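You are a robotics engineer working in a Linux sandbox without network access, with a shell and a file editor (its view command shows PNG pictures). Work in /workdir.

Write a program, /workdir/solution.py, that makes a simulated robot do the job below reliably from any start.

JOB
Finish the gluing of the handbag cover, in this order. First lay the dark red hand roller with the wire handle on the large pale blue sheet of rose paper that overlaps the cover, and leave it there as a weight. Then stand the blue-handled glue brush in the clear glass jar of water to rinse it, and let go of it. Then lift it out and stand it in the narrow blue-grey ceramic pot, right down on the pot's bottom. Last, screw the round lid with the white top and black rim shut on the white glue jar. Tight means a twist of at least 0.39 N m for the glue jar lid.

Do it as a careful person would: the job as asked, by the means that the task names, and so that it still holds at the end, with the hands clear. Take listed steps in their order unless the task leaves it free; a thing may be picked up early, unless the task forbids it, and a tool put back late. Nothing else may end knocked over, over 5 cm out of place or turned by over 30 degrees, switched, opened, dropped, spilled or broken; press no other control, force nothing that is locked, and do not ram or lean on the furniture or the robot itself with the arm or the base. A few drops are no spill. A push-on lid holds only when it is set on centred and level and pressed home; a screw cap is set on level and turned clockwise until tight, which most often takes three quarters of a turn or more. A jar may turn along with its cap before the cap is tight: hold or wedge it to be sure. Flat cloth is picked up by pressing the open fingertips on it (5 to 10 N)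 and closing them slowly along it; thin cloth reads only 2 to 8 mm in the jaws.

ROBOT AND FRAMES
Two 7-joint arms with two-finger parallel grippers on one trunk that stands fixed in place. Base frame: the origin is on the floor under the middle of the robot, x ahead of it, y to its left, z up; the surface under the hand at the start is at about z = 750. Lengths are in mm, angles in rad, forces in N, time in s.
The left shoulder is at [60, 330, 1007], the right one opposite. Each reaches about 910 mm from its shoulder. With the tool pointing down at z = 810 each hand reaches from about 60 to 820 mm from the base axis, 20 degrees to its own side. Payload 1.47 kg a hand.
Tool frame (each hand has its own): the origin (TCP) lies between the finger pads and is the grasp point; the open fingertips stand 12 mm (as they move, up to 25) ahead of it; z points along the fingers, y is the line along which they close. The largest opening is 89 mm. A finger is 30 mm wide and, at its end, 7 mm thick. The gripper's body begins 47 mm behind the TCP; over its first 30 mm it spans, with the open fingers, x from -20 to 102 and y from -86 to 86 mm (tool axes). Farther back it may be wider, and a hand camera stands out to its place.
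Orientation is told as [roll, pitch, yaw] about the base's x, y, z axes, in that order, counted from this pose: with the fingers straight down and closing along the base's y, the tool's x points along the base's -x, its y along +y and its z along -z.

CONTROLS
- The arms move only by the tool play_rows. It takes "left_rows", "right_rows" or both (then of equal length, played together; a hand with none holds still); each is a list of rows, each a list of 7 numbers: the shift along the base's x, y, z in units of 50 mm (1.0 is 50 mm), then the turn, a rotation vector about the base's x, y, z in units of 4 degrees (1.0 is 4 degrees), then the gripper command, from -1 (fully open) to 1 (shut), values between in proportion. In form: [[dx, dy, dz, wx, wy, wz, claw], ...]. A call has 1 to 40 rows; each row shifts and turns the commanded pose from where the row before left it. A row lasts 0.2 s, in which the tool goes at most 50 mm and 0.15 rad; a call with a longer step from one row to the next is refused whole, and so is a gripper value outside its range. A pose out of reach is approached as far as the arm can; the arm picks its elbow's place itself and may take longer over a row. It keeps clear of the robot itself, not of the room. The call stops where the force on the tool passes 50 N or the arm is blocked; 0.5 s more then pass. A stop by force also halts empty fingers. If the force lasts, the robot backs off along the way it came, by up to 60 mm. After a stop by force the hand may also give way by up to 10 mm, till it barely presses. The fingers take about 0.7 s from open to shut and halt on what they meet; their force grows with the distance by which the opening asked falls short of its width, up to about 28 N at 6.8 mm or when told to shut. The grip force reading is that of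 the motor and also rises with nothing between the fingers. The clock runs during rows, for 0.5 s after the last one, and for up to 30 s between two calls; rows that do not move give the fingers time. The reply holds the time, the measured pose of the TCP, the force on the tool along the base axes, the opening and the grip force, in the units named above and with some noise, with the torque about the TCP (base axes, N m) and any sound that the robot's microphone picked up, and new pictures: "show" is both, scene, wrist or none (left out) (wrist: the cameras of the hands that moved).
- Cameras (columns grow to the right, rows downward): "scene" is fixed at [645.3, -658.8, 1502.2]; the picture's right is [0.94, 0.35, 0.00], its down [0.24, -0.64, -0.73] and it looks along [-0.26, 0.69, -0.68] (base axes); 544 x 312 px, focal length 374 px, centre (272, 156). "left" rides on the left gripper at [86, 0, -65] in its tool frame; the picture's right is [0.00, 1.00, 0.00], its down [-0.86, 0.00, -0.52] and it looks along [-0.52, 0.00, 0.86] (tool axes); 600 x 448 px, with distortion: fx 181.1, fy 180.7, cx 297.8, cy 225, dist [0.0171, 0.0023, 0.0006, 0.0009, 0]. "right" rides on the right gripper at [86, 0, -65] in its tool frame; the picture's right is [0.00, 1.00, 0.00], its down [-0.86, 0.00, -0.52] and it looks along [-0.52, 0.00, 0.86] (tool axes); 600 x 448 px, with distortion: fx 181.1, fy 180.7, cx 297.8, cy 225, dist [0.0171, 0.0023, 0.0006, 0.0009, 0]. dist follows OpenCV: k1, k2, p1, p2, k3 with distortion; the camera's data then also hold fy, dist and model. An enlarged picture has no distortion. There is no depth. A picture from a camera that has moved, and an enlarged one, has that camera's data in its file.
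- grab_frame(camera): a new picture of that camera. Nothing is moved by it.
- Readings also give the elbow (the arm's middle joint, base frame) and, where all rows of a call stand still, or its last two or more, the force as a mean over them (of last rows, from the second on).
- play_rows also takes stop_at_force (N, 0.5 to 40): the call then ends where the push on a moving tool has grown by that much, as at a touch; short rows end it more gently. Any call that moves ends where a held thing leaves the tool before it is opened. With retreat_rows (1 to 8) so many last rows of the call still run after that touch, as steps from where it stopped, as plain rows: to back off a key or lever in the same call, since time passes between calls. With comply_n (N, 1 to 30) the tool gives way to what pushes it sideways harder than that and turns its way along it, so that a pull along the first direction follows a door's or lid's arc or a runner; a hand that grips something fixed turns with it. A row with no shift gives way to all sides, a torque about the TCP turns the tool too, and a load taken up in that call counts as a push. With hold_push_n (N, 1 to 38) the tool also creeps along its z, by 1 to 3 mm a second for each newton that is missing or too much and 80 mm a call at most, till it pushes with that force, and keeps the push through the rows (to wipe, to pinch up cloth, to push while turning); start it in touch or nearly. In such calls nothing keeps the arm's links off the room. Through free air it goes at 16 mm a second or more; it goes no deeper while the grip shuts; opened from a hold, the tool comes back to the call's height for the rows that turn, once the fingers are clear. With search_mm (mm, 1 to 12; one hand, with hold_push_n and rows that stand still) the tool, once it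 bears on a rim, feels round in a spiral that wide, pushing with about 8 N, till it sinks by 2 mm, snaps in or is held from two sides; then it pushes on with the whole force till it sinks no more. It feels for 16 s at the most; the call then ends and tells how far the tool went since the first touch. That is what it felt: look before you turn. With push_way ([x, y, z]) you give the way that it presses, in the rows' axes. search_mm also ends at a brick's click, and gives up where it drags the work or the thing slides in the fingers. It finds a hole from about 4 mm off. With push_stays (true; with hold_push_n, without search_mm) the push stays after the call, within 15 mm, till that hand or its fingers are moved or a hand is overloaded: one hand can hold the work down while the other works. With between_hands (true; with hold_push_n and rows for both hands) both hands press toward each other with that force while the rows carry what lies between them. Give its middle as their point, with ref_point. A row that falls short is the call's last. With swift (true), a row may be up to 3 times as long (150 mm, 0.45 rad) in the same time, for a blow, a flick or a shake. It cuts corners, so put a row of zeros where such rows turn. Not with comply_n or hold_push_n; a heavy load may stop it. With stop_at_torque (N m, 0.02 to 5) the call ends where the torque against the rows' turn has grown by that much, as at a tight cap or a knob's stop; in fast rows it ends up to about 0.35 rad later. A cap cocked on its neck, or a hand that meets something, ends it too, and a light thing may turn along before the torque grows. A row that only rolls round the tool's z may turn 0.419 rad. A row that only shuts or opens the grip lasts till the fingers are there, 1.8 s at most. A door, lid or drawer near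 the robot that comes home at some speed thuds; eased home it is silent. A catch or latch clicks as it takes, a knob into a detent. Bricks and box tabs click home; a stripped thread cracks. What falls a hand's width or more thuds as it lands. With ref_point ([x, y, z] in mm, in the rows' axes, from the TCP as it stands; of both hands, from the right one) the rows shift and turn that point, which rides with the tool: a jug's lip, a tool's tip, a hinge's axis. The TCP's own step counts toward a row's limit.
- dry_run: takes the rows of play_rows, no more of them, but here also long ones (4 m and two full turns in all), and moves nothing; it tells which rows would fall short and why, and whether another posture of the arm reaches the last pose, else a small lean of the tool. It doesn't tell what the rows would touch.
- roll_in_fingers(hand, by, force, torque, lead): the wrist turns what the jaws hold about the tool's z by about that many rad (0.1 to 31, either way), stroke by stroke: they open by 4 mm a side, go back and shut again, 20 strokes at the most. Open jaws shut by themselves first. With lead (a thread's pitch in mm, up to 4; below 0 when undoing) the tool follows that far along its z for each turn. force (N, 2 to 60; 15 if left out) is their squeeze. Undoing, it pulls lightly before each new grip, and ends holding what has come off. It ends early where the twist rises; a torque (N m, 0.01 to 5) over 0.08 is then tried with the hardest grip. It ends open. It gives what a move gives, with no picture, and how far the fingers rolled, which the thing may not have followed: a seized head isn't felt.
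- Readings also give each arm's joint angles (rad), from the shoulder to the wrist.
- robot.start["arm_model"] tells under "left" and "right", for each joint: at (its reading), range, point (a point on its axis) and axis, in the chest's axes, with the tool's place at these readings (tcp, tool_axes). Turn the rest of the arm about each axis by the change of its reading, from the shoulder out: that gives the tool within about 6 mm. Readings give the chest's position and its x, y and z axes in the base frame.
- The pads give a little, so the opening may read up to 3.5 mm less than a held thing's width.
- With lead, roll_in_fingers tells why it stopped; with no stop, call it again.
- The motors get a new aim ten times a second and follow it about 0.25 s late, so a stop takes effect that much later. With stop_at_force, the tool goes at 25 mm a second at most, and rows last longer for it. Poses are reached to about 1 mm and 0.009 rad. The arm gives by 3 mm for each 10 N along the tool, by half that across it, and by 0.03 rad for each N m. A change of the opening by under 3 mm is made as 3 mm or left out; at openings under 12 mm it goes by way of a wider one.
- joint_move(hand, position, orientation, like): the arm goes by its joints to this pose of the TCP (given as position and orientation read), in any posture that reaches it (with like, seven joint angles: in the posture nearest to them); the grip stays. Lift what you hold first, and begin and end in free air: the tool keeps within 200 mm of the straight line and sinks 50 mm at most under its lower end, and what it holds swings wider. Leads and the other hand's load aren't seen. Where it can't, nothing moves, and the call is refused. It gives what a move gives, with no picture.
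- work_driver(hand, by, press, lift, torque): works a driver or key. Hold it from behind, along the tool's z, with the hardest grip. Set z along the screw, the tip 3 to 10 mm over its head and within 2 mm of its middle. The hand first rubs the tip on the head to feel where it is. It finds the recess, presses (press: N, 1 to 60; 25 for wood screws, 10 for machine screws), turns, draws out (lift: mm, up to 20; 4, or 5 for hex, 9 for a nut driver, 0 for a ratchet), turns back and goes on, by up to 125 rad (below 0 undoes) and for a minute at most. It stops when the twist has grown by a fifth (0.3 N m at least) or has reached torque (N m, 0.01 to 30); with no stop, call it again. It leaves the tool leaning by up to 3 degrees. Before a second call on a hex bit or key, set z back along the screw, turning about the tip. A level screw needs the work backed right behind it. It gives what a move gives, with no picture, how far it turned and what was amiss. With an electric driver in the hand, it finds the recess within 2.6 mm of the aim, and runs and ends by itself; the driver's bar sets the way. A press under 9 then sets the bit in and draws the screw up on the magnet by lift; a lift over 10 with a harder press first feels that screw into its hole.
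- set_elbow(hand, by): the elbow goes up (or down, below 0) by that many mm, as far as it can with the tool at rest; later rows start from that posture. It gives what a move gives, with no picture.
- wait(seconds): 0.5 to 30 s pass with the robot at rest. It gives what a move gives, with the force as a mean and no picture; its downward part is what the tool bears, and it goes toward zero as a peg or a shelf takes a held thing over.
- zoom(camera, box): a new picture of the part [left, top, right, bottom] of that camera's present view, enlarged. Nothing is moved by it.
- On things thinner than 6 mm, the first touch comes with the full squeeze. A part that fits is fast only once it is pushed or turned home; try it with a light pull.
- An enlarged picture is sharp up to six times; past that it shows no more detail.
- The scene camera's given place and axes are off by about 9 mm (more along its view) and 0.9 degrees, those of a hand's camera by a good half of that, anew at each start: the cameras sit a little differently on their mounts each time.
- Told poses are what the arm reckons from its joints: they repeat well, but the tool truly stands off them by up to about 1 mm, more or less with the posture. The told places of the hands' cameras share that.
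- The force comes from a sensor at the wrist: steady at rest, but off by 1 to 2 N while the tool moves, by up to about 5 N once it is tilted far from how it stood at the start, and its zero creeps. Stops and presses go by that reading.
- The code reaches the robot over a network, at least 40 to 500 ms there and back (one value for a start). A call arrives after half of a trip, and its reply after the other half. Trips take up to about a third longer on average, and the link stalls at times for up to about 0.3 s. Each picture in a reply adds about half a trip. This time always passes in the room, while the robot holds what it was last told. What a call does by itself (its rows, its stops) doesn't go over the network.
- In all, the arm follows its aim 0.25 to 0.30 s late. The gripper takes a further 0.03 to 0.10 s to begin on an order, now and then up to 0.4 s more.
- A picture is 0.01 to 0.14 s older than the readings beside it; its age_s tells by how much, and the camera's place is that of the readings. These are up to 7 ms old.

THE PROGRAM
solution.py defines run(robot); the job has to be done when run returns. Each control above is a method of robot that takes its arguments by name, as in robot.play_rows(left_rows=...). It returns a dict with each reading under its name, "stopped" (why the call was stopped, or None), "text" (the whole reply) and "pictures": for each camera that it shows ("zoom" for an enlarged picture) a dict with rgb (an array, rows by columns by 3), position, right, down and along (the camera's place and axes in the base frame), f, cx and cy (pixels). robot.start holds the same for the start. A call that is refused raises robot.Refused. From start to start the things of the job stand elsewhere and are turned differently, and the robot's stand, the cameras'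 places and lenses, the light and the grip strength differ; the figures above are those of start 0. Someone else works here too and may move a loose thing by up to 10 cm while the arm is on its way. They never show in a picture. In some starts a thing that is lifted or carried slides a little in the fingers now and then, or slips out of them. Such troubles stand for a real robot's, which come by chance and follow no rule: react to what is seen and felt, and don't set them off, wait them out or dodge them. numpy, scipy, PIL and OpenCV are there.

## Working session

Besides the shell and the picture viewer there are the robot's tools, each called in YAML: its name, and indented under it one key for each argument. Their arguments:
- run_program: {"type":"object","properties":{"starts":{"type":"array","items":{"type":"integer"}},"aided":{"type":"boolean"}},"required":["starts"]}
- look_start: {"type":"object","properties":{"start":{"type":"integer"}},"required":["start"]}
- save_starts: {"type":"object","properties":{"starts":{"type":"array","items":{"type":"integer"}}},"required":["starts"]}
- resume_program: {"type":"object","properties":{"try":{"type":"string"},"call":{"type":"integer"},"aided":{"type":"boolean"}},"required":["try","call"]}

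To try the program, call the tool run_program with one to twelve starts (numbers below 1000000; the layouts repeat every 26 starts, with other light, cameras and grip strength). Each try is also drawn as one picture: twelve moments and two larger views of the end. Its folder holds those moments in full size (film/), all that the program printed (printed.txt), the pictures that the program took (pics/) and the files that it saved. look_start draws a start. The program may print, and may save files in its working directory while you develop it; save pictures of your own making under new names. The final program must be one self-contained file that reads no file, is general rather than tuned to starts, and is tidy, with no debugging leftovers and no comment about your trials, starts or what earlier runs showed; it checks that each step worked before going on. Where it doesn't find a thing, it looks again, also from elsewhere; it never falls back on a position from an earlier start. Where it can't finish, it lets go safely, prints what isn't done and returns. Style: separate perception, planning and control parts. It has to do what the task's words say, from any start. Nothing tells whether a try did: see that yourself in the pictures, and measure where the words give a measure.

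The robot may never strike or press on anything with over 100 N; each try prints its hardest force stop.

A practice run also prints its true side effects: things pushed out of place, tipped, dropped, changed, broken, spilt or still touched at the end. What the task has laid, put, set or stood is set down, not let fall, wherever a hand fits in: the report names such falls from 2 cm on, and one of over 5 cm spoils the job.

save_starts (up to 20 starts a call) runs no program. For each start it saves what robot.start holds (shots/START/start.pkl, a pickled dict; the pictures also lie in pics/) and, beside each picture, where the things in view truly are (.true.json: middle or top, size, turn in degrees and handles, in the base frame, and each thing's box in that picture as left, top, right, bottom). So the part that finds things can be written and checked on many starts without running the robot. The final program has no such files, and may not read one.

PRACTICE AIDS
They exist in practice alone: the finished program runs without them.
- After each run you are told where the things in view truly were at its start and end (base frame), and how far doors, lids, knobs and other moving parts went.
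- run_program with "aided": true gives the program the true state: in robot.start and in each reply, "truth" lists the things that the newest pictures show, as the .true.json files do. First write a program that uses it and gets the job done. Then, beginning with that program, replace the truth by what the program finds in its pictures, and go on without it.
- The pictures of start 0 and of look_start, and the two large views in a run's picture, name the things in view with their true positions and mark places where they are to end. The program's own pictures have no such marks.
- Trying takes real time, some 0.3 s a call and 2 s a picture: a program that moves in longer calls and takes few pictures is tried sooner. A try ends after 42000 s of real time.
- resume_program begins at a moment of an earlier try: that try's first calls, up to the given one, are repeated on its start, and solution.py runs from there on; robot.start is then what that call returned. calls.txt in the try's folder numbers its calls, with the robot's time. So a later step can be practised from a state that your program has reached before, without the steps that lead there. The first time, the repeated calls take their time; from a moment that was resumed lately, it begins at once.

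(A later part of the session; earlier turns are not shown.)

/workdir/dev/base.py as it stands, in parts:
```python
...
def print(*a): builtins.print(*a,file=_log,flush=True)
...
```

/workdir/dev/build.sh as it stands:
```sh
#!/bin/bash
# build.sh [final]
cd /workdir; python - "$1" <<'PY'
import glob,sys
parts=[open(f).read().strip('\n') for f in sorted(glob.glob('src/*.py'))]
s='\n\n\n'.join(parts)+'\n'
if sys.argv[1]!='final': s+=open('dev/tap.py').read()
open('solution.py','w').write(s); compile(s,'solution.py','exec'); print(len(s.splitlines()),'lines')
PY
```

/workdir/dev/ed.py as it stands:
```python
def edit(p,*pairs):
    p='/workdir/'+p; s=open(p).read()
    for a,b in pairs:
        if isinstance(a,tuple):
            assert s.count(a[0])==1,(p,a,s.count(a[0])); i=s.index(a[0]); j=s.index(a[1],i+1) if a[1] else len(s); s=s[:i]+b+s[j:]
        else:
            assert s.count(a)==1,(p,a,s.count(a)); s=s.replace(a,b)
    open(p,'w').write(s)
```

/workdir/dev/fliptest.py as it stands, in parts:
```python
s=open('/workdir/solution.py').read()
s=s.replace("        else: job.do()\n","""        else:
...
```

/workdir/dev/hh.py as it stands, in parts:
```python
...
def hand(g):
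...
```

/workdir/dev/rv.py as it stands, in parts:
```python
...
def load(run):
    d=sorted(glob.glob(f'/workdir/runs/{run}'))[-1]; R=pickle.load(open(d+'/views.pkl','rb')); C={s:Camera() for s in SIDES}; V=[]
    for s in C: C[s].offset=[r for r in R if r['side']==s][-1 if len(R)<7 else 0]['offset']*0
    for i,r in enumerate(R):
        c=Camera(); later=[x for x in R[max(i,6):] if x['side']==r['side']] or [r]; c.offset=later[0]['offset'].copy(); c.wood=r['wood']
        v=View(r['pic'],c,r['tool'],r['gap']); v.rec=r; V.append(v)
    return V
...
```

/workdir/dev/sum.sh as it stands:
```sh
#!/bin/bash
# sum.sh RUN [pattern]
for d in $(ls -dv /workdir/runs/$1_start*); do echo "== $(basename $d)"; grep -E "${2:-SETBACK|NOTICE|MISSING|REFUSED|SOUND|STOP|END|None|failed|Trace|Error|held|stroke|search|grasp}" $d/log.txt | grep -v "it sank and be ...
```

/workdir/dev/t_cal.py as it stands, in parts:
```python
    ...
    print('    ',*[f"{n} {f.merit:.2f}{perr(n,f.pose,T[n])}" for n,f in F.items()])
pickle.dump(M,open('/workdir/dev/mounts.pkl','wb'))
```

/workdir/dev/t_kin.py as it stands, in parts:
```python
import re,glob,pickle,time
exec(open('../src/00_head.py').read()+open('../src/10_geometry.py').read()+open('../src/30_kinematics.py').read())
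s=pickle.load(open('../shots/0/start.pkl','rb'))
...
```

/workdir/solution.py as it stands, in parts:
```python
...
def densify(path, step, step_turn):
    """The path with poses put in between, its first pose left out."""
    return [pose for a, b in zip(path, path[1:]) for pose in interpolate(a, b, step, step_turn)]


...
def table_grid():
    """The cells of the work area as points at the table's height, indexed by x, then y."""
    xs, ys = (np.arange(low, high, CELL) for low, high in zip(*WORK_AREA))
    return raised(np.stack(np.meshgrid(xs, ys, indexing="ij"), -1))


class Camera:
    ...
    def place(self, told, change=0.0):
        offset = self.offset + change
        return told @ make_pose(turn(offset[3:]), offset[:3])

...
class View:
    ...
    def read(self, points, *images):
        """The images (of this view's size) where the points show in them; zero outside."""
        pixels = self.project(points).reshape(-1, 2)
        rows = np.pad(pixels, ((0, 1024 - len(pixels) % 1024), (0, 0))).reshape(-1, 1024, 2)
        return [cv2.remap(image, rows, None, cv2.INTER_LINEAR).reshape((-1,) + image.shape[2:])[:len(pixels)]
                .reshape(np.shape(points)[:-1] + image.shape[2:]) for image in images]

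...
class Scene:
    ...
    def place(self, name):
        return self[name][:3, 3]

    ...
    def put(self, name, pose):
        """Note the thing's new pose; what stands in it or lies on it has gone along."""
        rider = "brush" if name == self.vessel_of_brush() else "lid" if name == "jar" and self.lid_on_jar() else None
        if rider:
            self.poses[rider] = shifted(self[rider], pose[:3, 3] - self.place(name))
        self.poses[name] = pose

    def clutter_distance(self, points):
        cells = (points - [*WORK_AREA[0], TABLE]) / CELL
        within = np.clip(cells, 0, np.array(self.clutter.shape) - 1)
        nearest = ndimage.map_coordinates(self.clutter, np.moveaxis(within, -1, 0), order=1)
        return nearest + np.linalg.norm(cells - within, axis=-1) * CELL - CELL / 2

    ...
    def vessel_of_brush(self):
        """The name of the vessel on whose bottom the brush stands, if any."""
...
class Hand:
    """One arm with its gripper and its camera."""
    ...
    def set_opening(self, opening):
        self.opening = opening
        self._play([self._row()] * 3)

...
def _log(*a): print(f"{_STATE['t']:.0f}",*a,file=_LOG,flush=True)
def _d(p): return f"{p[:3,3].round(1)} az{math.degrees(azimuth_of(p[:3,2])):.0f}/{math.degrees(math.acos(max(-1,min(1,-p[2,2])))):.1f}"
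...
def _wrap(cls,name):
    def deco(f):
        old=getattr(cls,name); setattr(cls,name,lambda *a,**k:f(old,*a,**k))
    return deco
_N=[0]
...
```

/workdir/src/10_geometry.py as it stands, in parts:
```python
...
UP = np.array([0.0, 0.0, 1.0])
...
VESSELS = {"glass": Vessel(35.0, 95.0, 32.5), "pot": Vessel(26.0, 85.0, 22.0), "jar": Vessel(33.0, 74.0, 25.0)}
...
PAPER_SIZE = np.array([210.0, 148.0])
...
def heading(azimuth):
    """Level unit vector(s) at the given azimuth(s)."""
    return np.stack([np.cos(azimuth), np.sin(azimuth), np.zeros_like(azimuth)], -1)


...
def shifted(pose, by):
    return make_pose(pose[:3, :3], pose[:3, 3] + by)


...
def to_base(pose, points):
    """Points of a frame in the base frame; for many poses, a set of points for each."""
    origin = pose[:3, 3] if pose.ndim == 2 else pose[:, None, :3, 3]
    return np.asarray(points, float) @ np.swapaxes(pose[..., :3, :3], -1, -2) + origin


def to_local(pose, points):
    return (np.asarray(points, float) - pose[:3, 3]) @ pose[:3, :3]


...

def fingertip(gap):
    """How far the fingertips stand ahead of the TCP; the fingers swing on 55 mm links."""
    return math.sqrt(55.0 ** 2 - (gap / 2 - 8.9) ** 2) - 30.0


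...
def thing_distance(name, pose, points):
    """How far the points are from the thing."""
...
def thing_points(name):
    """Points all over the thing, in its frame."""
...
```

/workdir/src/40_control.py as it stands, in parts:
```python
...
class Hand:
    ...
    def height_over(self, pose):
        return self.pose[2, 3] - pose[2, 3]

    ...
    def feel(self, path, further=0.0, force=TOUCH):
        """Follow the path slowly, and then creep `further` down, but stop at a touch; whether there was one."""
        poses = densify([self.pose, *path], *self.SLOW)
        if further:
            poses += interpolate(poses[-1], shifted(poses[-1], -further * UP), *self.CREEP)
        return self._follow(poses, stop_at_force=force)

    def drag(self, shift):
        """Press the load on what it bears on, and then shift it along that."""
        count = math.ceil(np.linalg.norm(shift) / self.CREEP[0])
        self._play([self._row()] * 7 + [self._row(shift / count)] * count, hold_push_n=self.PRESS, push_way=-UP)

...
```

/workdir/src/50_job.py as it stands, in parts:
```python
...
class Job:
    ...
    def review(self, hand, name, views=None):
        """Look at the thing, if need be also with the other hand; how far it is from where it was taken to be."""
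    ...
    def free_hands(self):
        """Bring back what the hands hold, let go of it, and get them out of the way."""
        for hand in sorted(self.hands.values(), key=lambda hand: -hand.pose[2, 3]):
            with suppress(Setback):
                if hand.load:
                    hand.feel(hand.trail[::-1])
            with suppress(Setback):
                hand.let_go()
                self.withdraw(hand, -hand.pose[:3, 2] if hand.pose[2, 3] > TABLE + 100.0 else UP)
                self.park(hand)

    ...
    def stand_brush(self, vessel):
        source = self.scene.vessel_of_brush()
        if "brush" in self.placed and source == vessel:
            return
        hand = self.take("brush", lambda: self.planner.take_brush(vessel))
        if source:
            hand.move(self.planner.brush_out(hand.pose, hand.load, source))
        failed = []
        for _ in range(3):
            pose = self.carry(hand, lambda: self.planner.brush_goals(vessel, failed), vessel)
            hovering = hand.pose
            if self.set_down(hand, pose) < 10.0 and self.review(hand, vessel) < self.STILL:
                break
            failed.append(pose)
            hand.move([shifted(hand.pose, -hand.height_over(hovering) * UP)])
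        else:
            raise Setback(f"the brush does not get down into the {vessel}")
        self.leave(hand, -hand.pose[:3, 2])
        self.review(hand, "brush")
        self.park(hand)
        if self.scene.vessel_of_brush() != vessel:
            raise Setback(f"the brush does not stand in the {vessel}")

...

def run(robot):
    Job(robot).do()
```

```bash
cd /workdir; cat > /tmp/e.py <<'EOF'
import sys; sys.path.insert(0,'/workdir/dev')
from ed import edit
edit('src/10_geometry.py',
('def fingertip(gap):','''def without_loops(path):
    """The path with every stretch left out that comes back to where it began."""
    places = np.array(path)[:, :3, 3]
    index, kept = 0, []
    while index < len(path):
        kept.append(path[index])
        index = max(index + 1, np.flatnonzero(np.linalg.norm(places - places[index], axis=1) < 3.0).max())
    return kept


def fingertip(gap):'''))
edit('src/40_control.py',
('    def drag(self, shift):','''    def put_back(self):
        """Take the load back the way it came; where that way is blocked, lower it as far as it goes."""
        start = self.trail[0]
        if self.feel(without_loops(self.trail)[::-1], force=2 * self.TOUCH) and self.height_over(start) > 10.0:
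            self.feel([shifted(self.pose, -self.height_over(start) * UP)])

    def drag(self, shift):'''))
edit('src/50_job.py',
('hand.feel(hand.trail[::-1])','hand.put_back()'),
('self.review(hand, vessel) < self.STILL:','self.review(hand, vessel) < VESSELS[vessel].radius:'))
EOF
python /tmp/e.py; dev/build.sh; cat > dev/movetest.py <<'EOF'
# after each of the first four surveys, the belief about a thing of the next step is made wrong by 3 to 10 cm
s=open('/workdir/solution.py').read()
s=s.replace("def run(robot):\n    t=time.time()","""_TODO=[('roller','paper'),('brush','glass'),('glass','pot'),('jar','lid')]
@_wrap(Job,'attempt')
def _(old,self,step):
    _STATE['todo']=_TODO.pop(0) if _TODO else (); return old(self,step)
@_wrap(Job,'survey')
def _(old,self):
    old(self); S=self.scene; rng=np.random.default_rng(int(abs(self.hands['left'].link.robot.start['left_position'][0])*10)+_N[0])
    for name in _STATE['todo']:
        for k in range(200):
            by=rng.uniform(30,100)*heading(rng.uniform(0,7)); pose=shifted(S[name],by)
            if name=='paper': ok=all(np.any(np.abs(to_local(pose,S.place(n))[:2])>PAPER_SIZE/2+35) for n in S.poses if n!='paper')
            else:
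                P=to_base(pose,thing_points(name)); ok=S.clutter_distance(P).min()>8 and P[:,0].min()>table_grid()[S.area][:,0].min() and all(thing_distance(n,p,P).min()>15 for n,p in S.poses.items() if n!=name and not(n=='brush' and name==S.vessel_of_brush()))
            if ok: S.put(name,pose); _log('FAKE',name,by); break
    _STATE['todo']=()
def run(robot):\n    t=time.time()""")
open('/workdir/solution.py','w').write(s)
EOF
python dev/movetest.py; python -c "print([s%26 for s in [1301,2607,3908,5204,6510,7812]])"
```

```text
2122 lines
[1, 7, 8, 4, 10, 12]
```

run_program:
  starts: [1301,2607,3908,5204,6510,7812]

```text
start 1301: the program ran to its end; ended at 513 s after 268 calls; force stops 0; side effects: none; picture: runs/021_start1301/film.png
truly, at the start (base frame, mm): brayer middle [597.0, -90.0, 753.0], turned -78.0 degrees; rose paper middle [618.0, 147.0, 751.0], its own corners [[502.0, 203.0, 750.0], [527.0, 57.0, 750.0], [734.0, 92.0, 750.0], [709.0, 238.0, 751.0]], 100% lying open; glue brush middle [320.0, -97.0, 757.0], turned 0.0 degrees; rinse jar top [283.0, 65.0, 755.0], turned -108.0 degrees; brush pot top [405.0, -177.0, 755.0], turned -35.0 degrees; glue jar middle [443.0, 36.0, 787.0], turned 103.0 degrees; brush pot middle [405.0, -177.0, 792.0], turned -35.0 degrees; bone folder middle [535.0, -284.0, 753.0], turned -76.0 degrees; ink dauber middle [630.0, -240.0, 783.0], turned -90.0 degrees; rubber stamp middle [640.0, -325.0, 763.0], turned -78.0 degrees; eraser middle [595.0, -405.0, 756.0], turned -20.0 degrees; rinsing jar middle [283.0, 65.0, 797.0], turned -108.0 degrees; brayer roller middle [647.0, -79.0, 761.0], turned to 0.0 degrees (shut 0.0, open 360.0); rubber stamp middle [705.0, -345.0, 763.0],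 turned -98.0 degrees; card tag middle [565.0, -485.0, 750.0], turned -84.0 degrees; glue jar lid middle [710.0, -164.0, 756.0], turned -90.0 degrees
truly, at the end (base frame, mm): brayer middle [604.0, 144.0, 754.0], turned -78.0 degrees; rose paper middle [618.0, 147.0, 751.0], its own corners [[502.0, 202.0, 750.0], [527.0, 56.0, 750.0], [734.0, 92.0, 750.0], [709.0, 238.0, 751.0]], 100% lying open; glue brush middle [399.0, -192.0, 838.0], turned -20.0 degrees; rinse jar top [283.0, 65.0, 755.0], turned -108.0 degrees; brush pot top [405.0, -177.0, 755.0], turned -35.0 degrees; glue jar middle [442.0, 35.0, 787.0], turned 99.0 degrees
truly, parts that move: brayer roller turns from 0 (shut) to 360 (open) degrees: 0 at the start, -8.5 to 0 on the way, -7.4 at the end; handbag cover spine turns from 90 (shut) to 0 (open) degrees: -0.4 at the start, -0.4 to -0.4 on the way, -0.4 at the end; handbag cover back panel turns from 90 (shut) to 0 (open) degrees: -7.8 at the start, -7.8 to -7.8 on the way, -7.8 at the end; handbag cover top strip turns from 90 (shut) to 0 (open) degrees: 97.9 at the start, 97.9 to 97.9 on the way, 97.9 at the end; handbag cover flap turns from 90 (shut) to 0 (open) degrees: 90.3 at the start, 90.3 to 90.3 on the way, 90.3 at the end
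The job is done.

start 2607: the program ran to its end; ended at 671 s after 267 calls; force stops 0; side effects: none; picture: runs/021_start2607/film.png
truly, at the start (base frame, mm): brayer middle [597.0, -40.0, 753.0], turned -78.0 degrees; rose paper middle [618.0, 197.0, 751.0], its own corners [[502.0, 253.0, 750.0], [527.0, 107.0, 750.0], [734.0, 142.0, 750.0], [709.0, 288.0, 751.0]], 100% lying open; glue brush middle [320.0, -47.0, 757.0], turned 0.0 degrees; rinse jar top [328.0, 144.0, 755.0], turned -124.0 degrees; brush pot top [315.0, -394.0, 755.0], turned -100.0 degrees; glue jar middle [472.0, -59.0, 787.0], turned -75.0 degrees; rinsing jar middle [328.0, 144.0, 797.0], turned -124.0 degrees; brush pot middle [315.0, -394.0, 792.0], turned -100.0 degrees; bone folder middle [535.0, -234.0, 753.0], turned -76.0 degrees; ink dauber middle [630.0, -190.0, 783.0], turned -90.0 degrees; eraser middle [595.0, -355.0, 756.0], turned -20.0 degrees; rubber stamp middle [640.0, -275.0, 763.0], turned -78.0 degrees; card tag middle [565.0, -435.0, 750.0], turned -84.0 degrees; brayer roller middle [647.0, -29.0, 761.0], turned to 0.0 degrees (shut 0.0, open 360.0); handbag cover middle [641.0, 225.0, 750.0], turned -80.0 degrees
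truly, at the end (base frame, mm): brayer middle [604.0, 193.0, 754.0], turned -78.0 degrees; rose paper middle [618.0, 197.0, 751.0], its own corners [[502.0, 252.0, 750.0], [527.0, 106.0, 750.0], [734.0, 142.0, 750.0], [709.0, 288.0, 751.0]], 100% lying open; glue brush middle [315.0, -410.0, 839.0], turned -4.0 degrees; rinse jar top [328.0, 144.0, 755.0], turned -124.0 degrees; brush pot top [315.0, -394.0, 755.0], turned -100.0 degrees; glue jar middle [472.0, -59.0, 787.0], turned -75.0 degrees; brush pot middle [315.0, -394.0, 792.0], turned -100.0 degrees
truly, parts that move: brayer roller turns from 0 (shut) to 360 (open) degrees: 0 at the start, -8.8 to 0 on the way, -7.7 at the end; handbag cover spine turns from 90 (shut) to 0 (open) degrees: -0.4 at the start, -0.4 to -0.4 on the way, -0.4 at the end; handbag cover back panel turns from 90 (shut) to 0 (open) degrees: -7.8 at the start, -7.8 to -7.8 on the way, -7.8 at the end; handbag cover top strip turns from 90 (shut) to 0 (open) degrees: 97.9 at the start, 97.9 to 97.9 on the way, 97.9 at the end; handbag cover flap turns from 90 (shut) to 0 (open) degrees: 90.3 at the start, 90.3 to 90.3 on the way, 90.3 at the end; green card leaf turns from 180 (shut) to 0 (open) degrees: 158 at the start, 158 to 158 on the way, 158 at the end
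The job is done.

start 3908: the program ran to its end; ended at 521 s after 266 calls; force stops 0; side effects: none; picture: runs/021_start3908/film.png
truly, at the start (base frame, mm): brayer middle [597.0, -90.0, 753.0], turned -77.0 degrees; rose paper middle [618.0, 147.0, 751.0], its own corners [[502.0, 203.0, 750.0], [527.0, 57.0, 750.0], [734.0, 92.0, 750.0], [709.0, 238.0, 751.0]], 100% lying open; glue brush middle [320.0, -97.0, 757.0], turned 0.0 degrees; rinse jar top [313.0, 122.0, 755.0], turned -159.0 degrees; brush pot top [468.0, -107.0, 755.0], turned -50.0 degrees; glue jar middle [403.0, -370.0, 787.0], turned -32.0 degrees; rinsing jar middle [313.0, 122.0, 797.0], turned -159.0 degrees; brush pot middle [468.0, -107.0, 792.0], turned -50.0 degrees; bone folder middle [535.0, -284.0, 753.0], turned -76.0 degrees; eraser middle [595.0, -405.0, 756.0], turned -20.0 degrees; card tag middle [565.0, -485.0, 750.0], turned -84.0 degrees; rubber stamp middle [640.0, -325.0, 763.0], turned -78.0 degrees; ink dauber middle [630.0, -240.0, 783.0], turned -90.0 degrees; card tag middle [570.0, -565.0, 750.0], turned -94.0 degrees; brayer roller middle [647.0, -78.0, 761.0], turned to 0.0 degrees (shut 0.0, open 360.0); rubber stamp middle [705.0, -345.0, 763.0], turned -98.0 degrees
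truly, at the end (base frame, mm): brayer middle [603.0, 144.0, 754.0], turned -79.0 degrees; rose paper middle [618.0, 147.0, 751.0], its own corners [[502.0, 203.0, 750.0], [527.0, 57.0, 750.0], [734.0, 92.0, 750.0], [709.0, 238.0, 751.0]], 100% lying open; glue brush middle [485.0, -108.0, 842.0], turned 88.0 degrees; rinse jar top [313.0, 122.0, 755.0], turned -159.0 degrees; brush pot top [468.0, -107.0, 755.0], turned -50.0 degrees; glue jar middle [402.0, -370.0, 787.0], turned -32.0 degrees; glue jar lid middle [402.0, -370.0, 820.0], turned 127.0 degrees
truly, parts that move: brayer roller turns from 0 (shut) to 360 (open) degrees: 0 at the start, -7.1 to 0 on the way, -5.9 at the end; green card leaf turns from 180 (shut) to 0 (open) degrees: 158 at the start, 158 to 158 on the way, 158 at the end; handbag cover spine turns from 90 (shut) to 0 (open) degrees: -0.4 at the start, -0.4 to -0.4 on the way, -0.4 at the end; handbag cover back panel turns from 90 (shut) to 0 (open) degrees: -7.8 at the start, -7.8 to -7.8 on the way, -7.8 at the end; handbag cover top strip turns from 90 (shut) to 0 (open) degrees: 97.9 at the start, 97.9 to 97.9 on the way, 97.9 at the end; handbag cover flap turns from 90 (shut) to 0 (open) degrees: 90.3 at the start, 90.3 to 90.3 on the way, 90.3 at the end
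The job is done.

start 5204: the program ran to its end; ended at 544 s after 274 calls; force stops 0; side effects: none; picture: runs/021_start5204/film.png
truly, at the start (base frame, mm): brayer middle [597.0, 10.0, 753.0], turned -78.0 degrees; rose paper middle [618.0, 247.0, 751.0], its own corners [[502.0, 303.0, 750.0], [527.0, 157.0, 750.0], [734.0, 192.0, 750.0], [709.0, 338.0, 751.0]], 100% lying open; glue brush middle [320.0, 3.0, 757.0], turned 0.0 degrees; rinse jar top [380.0, 205.0, 755.0], turned -51.0 degrees; brush pot top [445.0, -350.0, 755.0], turned -29.0 degrees; glue jar middle [313.0, -166.0, 787.0], turned -110.0 degrees; brush pot middle [445.0, -350.0, 792.0], turned -29.0 degrees; rinsing jar middle [380.0, 205.0, 797.0], turned -51.0 degrees; bone folder middle [535.0, -184.0, 753.0], turned -76.0 degrees; ink dauber middle [630.0, -140.0, 783.0], turned -90.0 degrees; eraser middle [595.0, -305.0, 756.0], turned -20.0 degrees; rubber stamp middle [640.0, -225.0, 763.0], turned -78.0 degrees; card tag middle [565.0, -385.0, 750.0], turned -84.0 degrees; rubber stamp middle [705.0, -245.0, 763.0], turned -98.0 degrees; handbag cover middle [641.0, 275.0, 750.0], turned -80.0 degrees; brayer roller middle [647.0, 21.0, 761.0], turned to 0.0 degrees (shut 0.0, open 360.0)
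truly, at the end (base frame, mm): brayer middle [603.0, 243.0, 754.0], turned -78.0 degrees; rose paper middle [618.0, 247.0, 751.0], its own corners [[502.0, 303.0, 750.0], [527.0, 157.0, 750.0], [734.0, 192.0, 750.0], [709.0, 338.0, 751.0]], 100% lying open; glue brush middle [456.0, -362.0, 841.0], turned 46.0 degrees; rinse jar top [380.0, 205.0, 755.0], turned -51.0 degrees; brush pot top [445.0, -350.0, 755.0], turned -29.0 degrees; glue jar middle [312.0, -166.0, 787.0], turned -110.0 degrees; brush pot middle [445.0, -350.0, 792.0], turned -29.0 degrees
truly, parts that move: brayer roller turns from 0 (shut) to 360 (open) degrees: 0 at the start, -12.4 to 0 on the way, -10.4 at the end; handbag cover spine turns from 90 (shut) to 0 (open) degrees: -0.4 at the start, -0.4 to -0.4 on the way, -0.4 at the end; handbag cover back panel turns from 90 (shut) to 0 (open) degrees: -7.8 at the start, -7.8 to -7.8 on the way, -7.8 at the end; green card leaf turns from 180 (shut) to 0 (open) degrees: 158 at the start, 158 to 158 on the way, 158 at the end; handbag cover flap turns from 90 (shut) to 0 (open) degrees: 90.3 at the start, 90.3 to 90.3 on the way, 90.3 at the end; handbag cover top strip turns from 90 (shut) to 0 (open) degrees: 97.9 at the start, 97.9 to 97.9 on the way, 97.9 at the end
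The job is done.

start 6510: the program ran to its end; ended at 554 s after 278 calls; force stops 0; side effects: none; picture: runs/021_start6510/film.png
truly, at the start (base frame, mm): brayer middle [597.0, -40.0, 753.0], turned -78.0 degrees; rose paper middle [618.0, 197.0, 751.0], its own corners [[502.0, 253.0, 750.0], [527.0, 107.0, 750.0], [734.0, 142.0, 750.0], [709.0, 288.0, 751.0]], 100% lying open; glue brush middle [320.0, -47.0, 757.0], turned 0.0 degrees; rinse jar top [391.0, 120.0, 755.0], turned 161.0 degrees; brush pot top [401.0, -346.0, 755.0], turned 4.0 degrees; glue jar middle [397.0, -259.0, 787.0], turned 53.0 degrees; brush pot middle [401.0, -346.0, 792.0], turned 4.0 degrees; rinsing jar middle [391.0, 120.0, 797.0], turned 161.0 degrees; bone folder middle [535.0, -234.0, 753.0], turned -76.0 degrees; eraser middle [595.0, -355.0, 756.0], turned -20.0 degrees; card tag middle [565.0, -435.0, 750.0], turned -84.0 degrees; rubber stamp middle [640.0, -275.0, 763.0], turned -78.0 degrees; ink dauber middle [630.0, -190.0, 783.0], turned -90.0 degrees; card tag middle [570.0, -515.0, 750.0], turned -94.0 degrees; rubber stamp middle [705.0, -295.0, 763.0], turned -98.0 degrees; green card leaf middle [710.0, -472.0, 764.0], turned to 158.0 degrees (shut 180.0, open 0.0)
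truly, at the end (base frame, mm): brayer middle [603.0, 194.0, 754.0], turned -79.0 degrees; rose paper middle [618.0, 197.0, 751.0], its own corners [[502.0, 252.0, 750.0], [527.0, 107.0, 750.0], [734.0, 142.0, 750.0], [709.0, 288.0, 751.0]], 100% lying open; glue brush middle [408.0, -361.0, 842.0], turned 28.0 degrees; rinse jar top [391.0, 120.0, 755.0], turned 161.0 degrees; brush pot top [401.0, -346.0, 755.0], turned 4.0 degrees; glue jar middle [397.0, -260.0, 787.0], turned 50.0 degrees; brush pot middle [401.0, -346.0, 792.0], turned 4.0 degrees; glue jar lid middle [397.0, -260.0, 820.0], turned 105.0 degrees
truly, parts that move: green card leaf turns from 180 (shut) to 0 (open) degrees: 158 at the start, 158 to 158 on the way, 158 at the end; handbag cover spine turns from 90 (shut) to 0 (open) degrees: -0.4 at the start, -0.4 to -0.4 on the way, -0.4 at the end; handbag cover back panel turns from 90 (shut) to 0 (open) degrees: -7.8 at the start, -7.8 to -7.8 on the way, -7.8 at the end; brayer roller turns from 0 (shut) to 360 (open) degrees: 0 at the start, -9.3 to 0 on the way, -8.6 at the end; handbag cover top strip turns from 90 (shut) to 0 (open) degrees: 97.9 at the start, 97.9 to 97.9 on the way, 97.9 at the end; handbag cover flap turns from 90 (shut) to 0 (open) degrees: 90.3 at the start, 90.3 to 90.3 on the way, 90.3 at the end
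The job is done.

start 7812: the program ran to its end; ended at 629 s after 277 calls; force stops 0; side effects: none; picture: runs/021_start7812/film.png
truly, at the start (base frame, mm): brayer middle [597.0, -40.0, 753.0], turned -78.0 degrees; rose paper middle [618.0, 197.0, 751.0], its own corners [[502.0, 253.0, 750.0], [527.0, 107.0, 750.0], [734.0, 142.0, 750.0], [709.0, 288.0, 751.0]], 100% lying open; glue brush middle [320.0, -47.0, 757.0], turned 0.0 degrees; rinse jar top [410.0, 33.0, 755.0], turned -124.0 degrees; brush pot top [318.0, -304.0, 755.0], turned -167.0 degrees; glue jar middle [421.0, -301.0, 787.0], turned -111.0 degrees; brush pot middle [318.0, -304.0, 792.0], turned -167.0 degrees; bone folder middle [535.0, -234.0, 753.0], turned -76.0 degrees; rinsing jar middle [410.0, 33.0, 797.0], turned -124.0 degrees; eraser middle [595.0, -355.0, 756.0], turned -20.0 degrees; ink dauber middle [630.0, -190.0, 783.0], turned -90.0 degrees; rubber stamp middle [640.0, -275.0, 763.0], turned -78.0 degrees; card tag middle [565.0, -435.0, 750.0], turned -84.0 degrees; brayer roller middle [647.0, -29.0, 761.0], turned to 0.0 degrees (shut 0.0, open 360.0); rubber stamp middle [705.0, -295.0, 763.0], turned -98.0 degrees; handbag cover middle [641.0, 225.0, 750.0], turned -80.0 degrees
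truly, at the end (base frame, mm): brayer middle [604.0, 194.0, 754.0], turned -78.0 degrees; rose paper middle [618.0, 197.0, 751.0], its own corners [[502.0, 252.0, 750.0], [527.0, 107.0, 750.0], [734.0, 142.0, 750.0], [709.0, 288.0, 751.0]], 100% lying open; glue brush middle [326.0, -319.0, 840.0], turned 30.0 degrees; rinse jar top [410.0, 33.0, 755.0], turned -124.0 degrees; brush pot top [318.0, -304.0, 755.0], turned -167.0 degrees; glue jar middle [421.0, -301.0, 787.0], turned -113.0 degrees; glue jar lid middle [421.0, -301.0, 820.0], turned 63.0 degrees; brush pot middle [318.0, -304.0, 792.0], turned -167.0 degrees
truly, parts that move: brayer roller turns from 0 (shut) to 360 (open) degrees: 0 at the start, -8.3 to 0 on the way, -7.1 at the end; handbag cover spine turns from 90 (shut) to 0 (open) degrees: -0.4 at the start, -0.4 to -0.4 on the way, -0.4 at the end; handbag cover back panel turns from 90 (shut) to 0 (open) degrees: -7.8 at the start, -7.8 to -7.8 on the way, -7.8 at the end; handbag cover top strip turns from 90 (shut) to 0 (open) degrees: 97.9 at the start, 97.9 to 97.9 on the way, 97.9 at the end; handbag cover flap turns from 90 (shut) to 0 (open) degrees: 90.3 at the start, 90.3 to 90.3 on the way, 90.3 at the end; green card leaf turns from 180 (shut) to 0 (open) degrees: 158 at the start, 158 to 158 on the way, 158 at the end
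The job is done.
```

```bash
cd /workdir; dev/sum.sh 021 "FAKE|SETBACK|NOTICE|MISSING|REFUSED|SOUND|STOP|ELBOW|failed|Trace|moved ([2-9][0-9]|1[0-9][0-9])\." 90 | grep -v "review brush v \[[0-9]*, "
```

```text
== 021_start1301
36 FAKE roller [-60.3 -42.1   0. ]
36 FAKE paper [ 53.3 -30.8   0. ]
50  review roller v [6] moved 74.7 m4.98  
75  review paper v [9] moved 60.6 m1.25  
115 FAKE brush [-11.3 -68.3   0. ]
115 FAKE glass [  3.2 -76.1   0. ]
137  review brush v [18] moved 68.6 m1.97  [ 321.2 -153.2  759.7] az89/87.5
172  review glass v [25] moved 73.5 m3.61  
215 FAKE glass [21.7 27.1  0. ]
215 FAKE pot [75.4  6.4  0. ]
226  NOTICE glass v [41] moved 36.1 m2.22 
226  NOTICE pot v [41] moved 75.4 m2.70 
291 FAKE jar [ 74.9 -58.4   0. ]
291 FAKE lid [-86.6 -18.    0. ]
304  review jar v [63] moved 95.2 m2.23  
336  review lid v [67] moved 86.2 m1.67  
== 021_start2607
45 FAKE roller [-1.4 68.2  0. ]
45 FAKE paper [-44.4  48.6   0. ]
58  review roller v [6] moved 70.1 m5.46  
88  review paper v [9] moved 64.8 m1.28  
140 FAKE brush [72.7 16.8  0. ]
140 FAKE glass [-10.  -61.3   0. ]
161  NOTICE glass v [18] moved 63.1 m4.08 
161  review brush v [18] moved 74.6 m1.82  [ 320.4 -103.2  759.7] az89/87.5
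260 FAKE glass [-43.3  88.2   0. ]
260 FAKE pot [96.8  5.5  0. ]
279  NOTICE glass v [36] moved 96.9 m1.72 
320  review pot v [45] moved 96.7 m1.09  
382 FAKE jar [18.1 74.   0. ]
382 FAKE lid [ -2.1 -59.7   0. ]
399  review jar v [61] moved 79.7 m2.26  
439  review lid v [65] moved 58.1 m1.74  
== 021_start3908
35 FAKE roller [ -1.2 -84.6   0. ]
35 FAKE paper [-19.7  26.2   0. ]
48  review roller v [6] moved 87.8 m3.88  
73  review paper v [9] moved 32.5 m1.29  
115 FAKE brush [-9.1 35.8  0. ]
115 FAKE glass [45.3 24.3  0. ]
133  review brush v [18] moved 36.0 m2.14  [ 319.2 -152.7  759.7] az90/87.5
170  review glass v [25] moved 50.8 m3.15  
216 FAKE glass [ -0.5 -79.1   0. ]
216 FAKE pot [ 37.5 -27.2   0. ]
229  NOTICE pot v [41] moved 43.9 m2.81 
229  review glass v [41, 43] moved 79.9 m1.03  
302 FAKE jar [-62.4 -10.9   0. ]
302 FAKE lid [ 23.3 -31.5   0. ]
314  review jar v [63] moved 64.3 m2.23  
344  review lid v [67] moved 38.3 m1.55  
== 021_start5204
38 FAKE roller [-52.7  74.5   0. ]
38 FAKE paper [58.7 24.4  0. ]
50  review roller v [6] moved 92.7 m6.00  
74  review paper v [11] moved 64.3 m2.02  
118 FAKE brush [-44.8  37.8   0. ]
118 FAKE glass [12.2 46.2  0. ]
136  review brush v [20] moved 56.8 m3.07  [319.1 -52.3 759.7] az90/87.5
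174  review glass v [27] moved 48.5 m3.57  
222 FAKE glass [ 77.6 -23.9   0. ]
222 FAKE pot [41.4  4.7  0. ]
237  review glass v [43, 45] moved 80.3 m1.44  
270  review pot v [56] moved 42.3 m2.56  
321 FAKE jar [ 30.  -25.3   0. ]
321 FAKE lid [-57.8  13.    0. ]
334  review jar v [70] moved 38.7 m2.17  
362  review lid v [74] moved 61.0 m1.67  
== 021_start6510
38 FAKE roller [-36.9  51.3   0. ]
38 FAKE paper [ 7.3 41.3  0. ]
49  review roller v [6] moved 65.6 m5.54  
73  review paper v [9] moved 40.7 m1.11  
115 FAKE brush [ 72.5 -24.3   0. ]
115 FAKE glass [29.4 82.5  0. ]
135  review brush v [18] moved 76.4 m1.84  [ 319.4 -102.2  759.7] az89/87.5
170  review glass v [25] moved 90.4 m3.20  
219 FAKE glass [61.4 35.1  0. ]
219 FAKE pot [-83.  -13.2   0. ]
235  NOTICE glass v [41] moved 70.3 m1.76 
268  review pot v [50] moved 82.7 m2.60  
318 FAKE jar [33.5 67.3  0. ]
318 FAKE lid [-38.1  -6.7   0. ]
330  review jar v [66] moved 75.4 m2.10  
368  review lid v [70] moved 37.9 m1.68  
== 021_start7812
42 FAKE roller [-67.5 -53.8   0. ]
42 FAKE paper [50.3  6.8  0. ]
53  review roller v [6] moved 89.1 m4.45  
83  review paper v [11] moved 51.8 m1.95  
134 FAKE brush [ 25.8 -41.1   0. ]
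134 FAKE glass [39.8 -0.7  0. ]
152  NOTICE glass v [20] moved 40.0 m2.56 
152  review brush v [22] moved 42.7 m3.08  [ 317.6 -109.9  759.7] az90/87.5
243 FAKE glass [ 58.6 -19.1   0. ]
243 FAKE pot [ -2.  -44.1   0. ]
260  review glass v [40, 42] moved 61.8 m1.91  
296  review pot v [49] moved 47.8 m1.21  
355 FAKE jar [ 76.5 -48.2   0. ]
355 FAKE lid [ 54.1 -13.2   0. ]
368  review jar v [67] moved 87.9 m2.24  
413  review lid v [71] moved 54.6 m1.71  
```

```bash
cd /workdir; dev/build.sh; cat > dev/sliptest.py <<'EOF'
# in each step, the first carry is cut short and the fingers lose the thing there
s=open('/workdir/solution.py').read()
s=s.replace("def run(robot):\n    t=time.time()","""@_wrap(Job,'attempt')
def _(old,self,step):
    _STATE['slip']=True; return old(self,step)
@_wrap(Hand,'move')
def _(old,self,path):
    if self.load and self.load.name!='jar' and len(path)>5 and _STATE.get('slip'):
        _STATE['slip']=False; rng=np.random.default_rng(int(abs(self.link.robot.start['left_position'][0])*10)+_N[0])
        P=densify([self.pose,*path],*Hand.STEADY); k=rng.integers(1,len(P)); old(self,P[:k])
        _log('FAKE slip',self.load.name,k,len(P),_d(self.load_pose)); self.set_opening(self.gap+8.0)
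    return old(self,path)
def run(robot):\n    t=time.time()""")
open('/workdir/solution.py','w').write(s)
EOF
python dev/sliptest.py; python -c "print([s%26 for s in [2600,3902,5203,6505,7806,9109]])"
```

```text
2122 lines
[0, 2, 3, 5, 6, 9]
```

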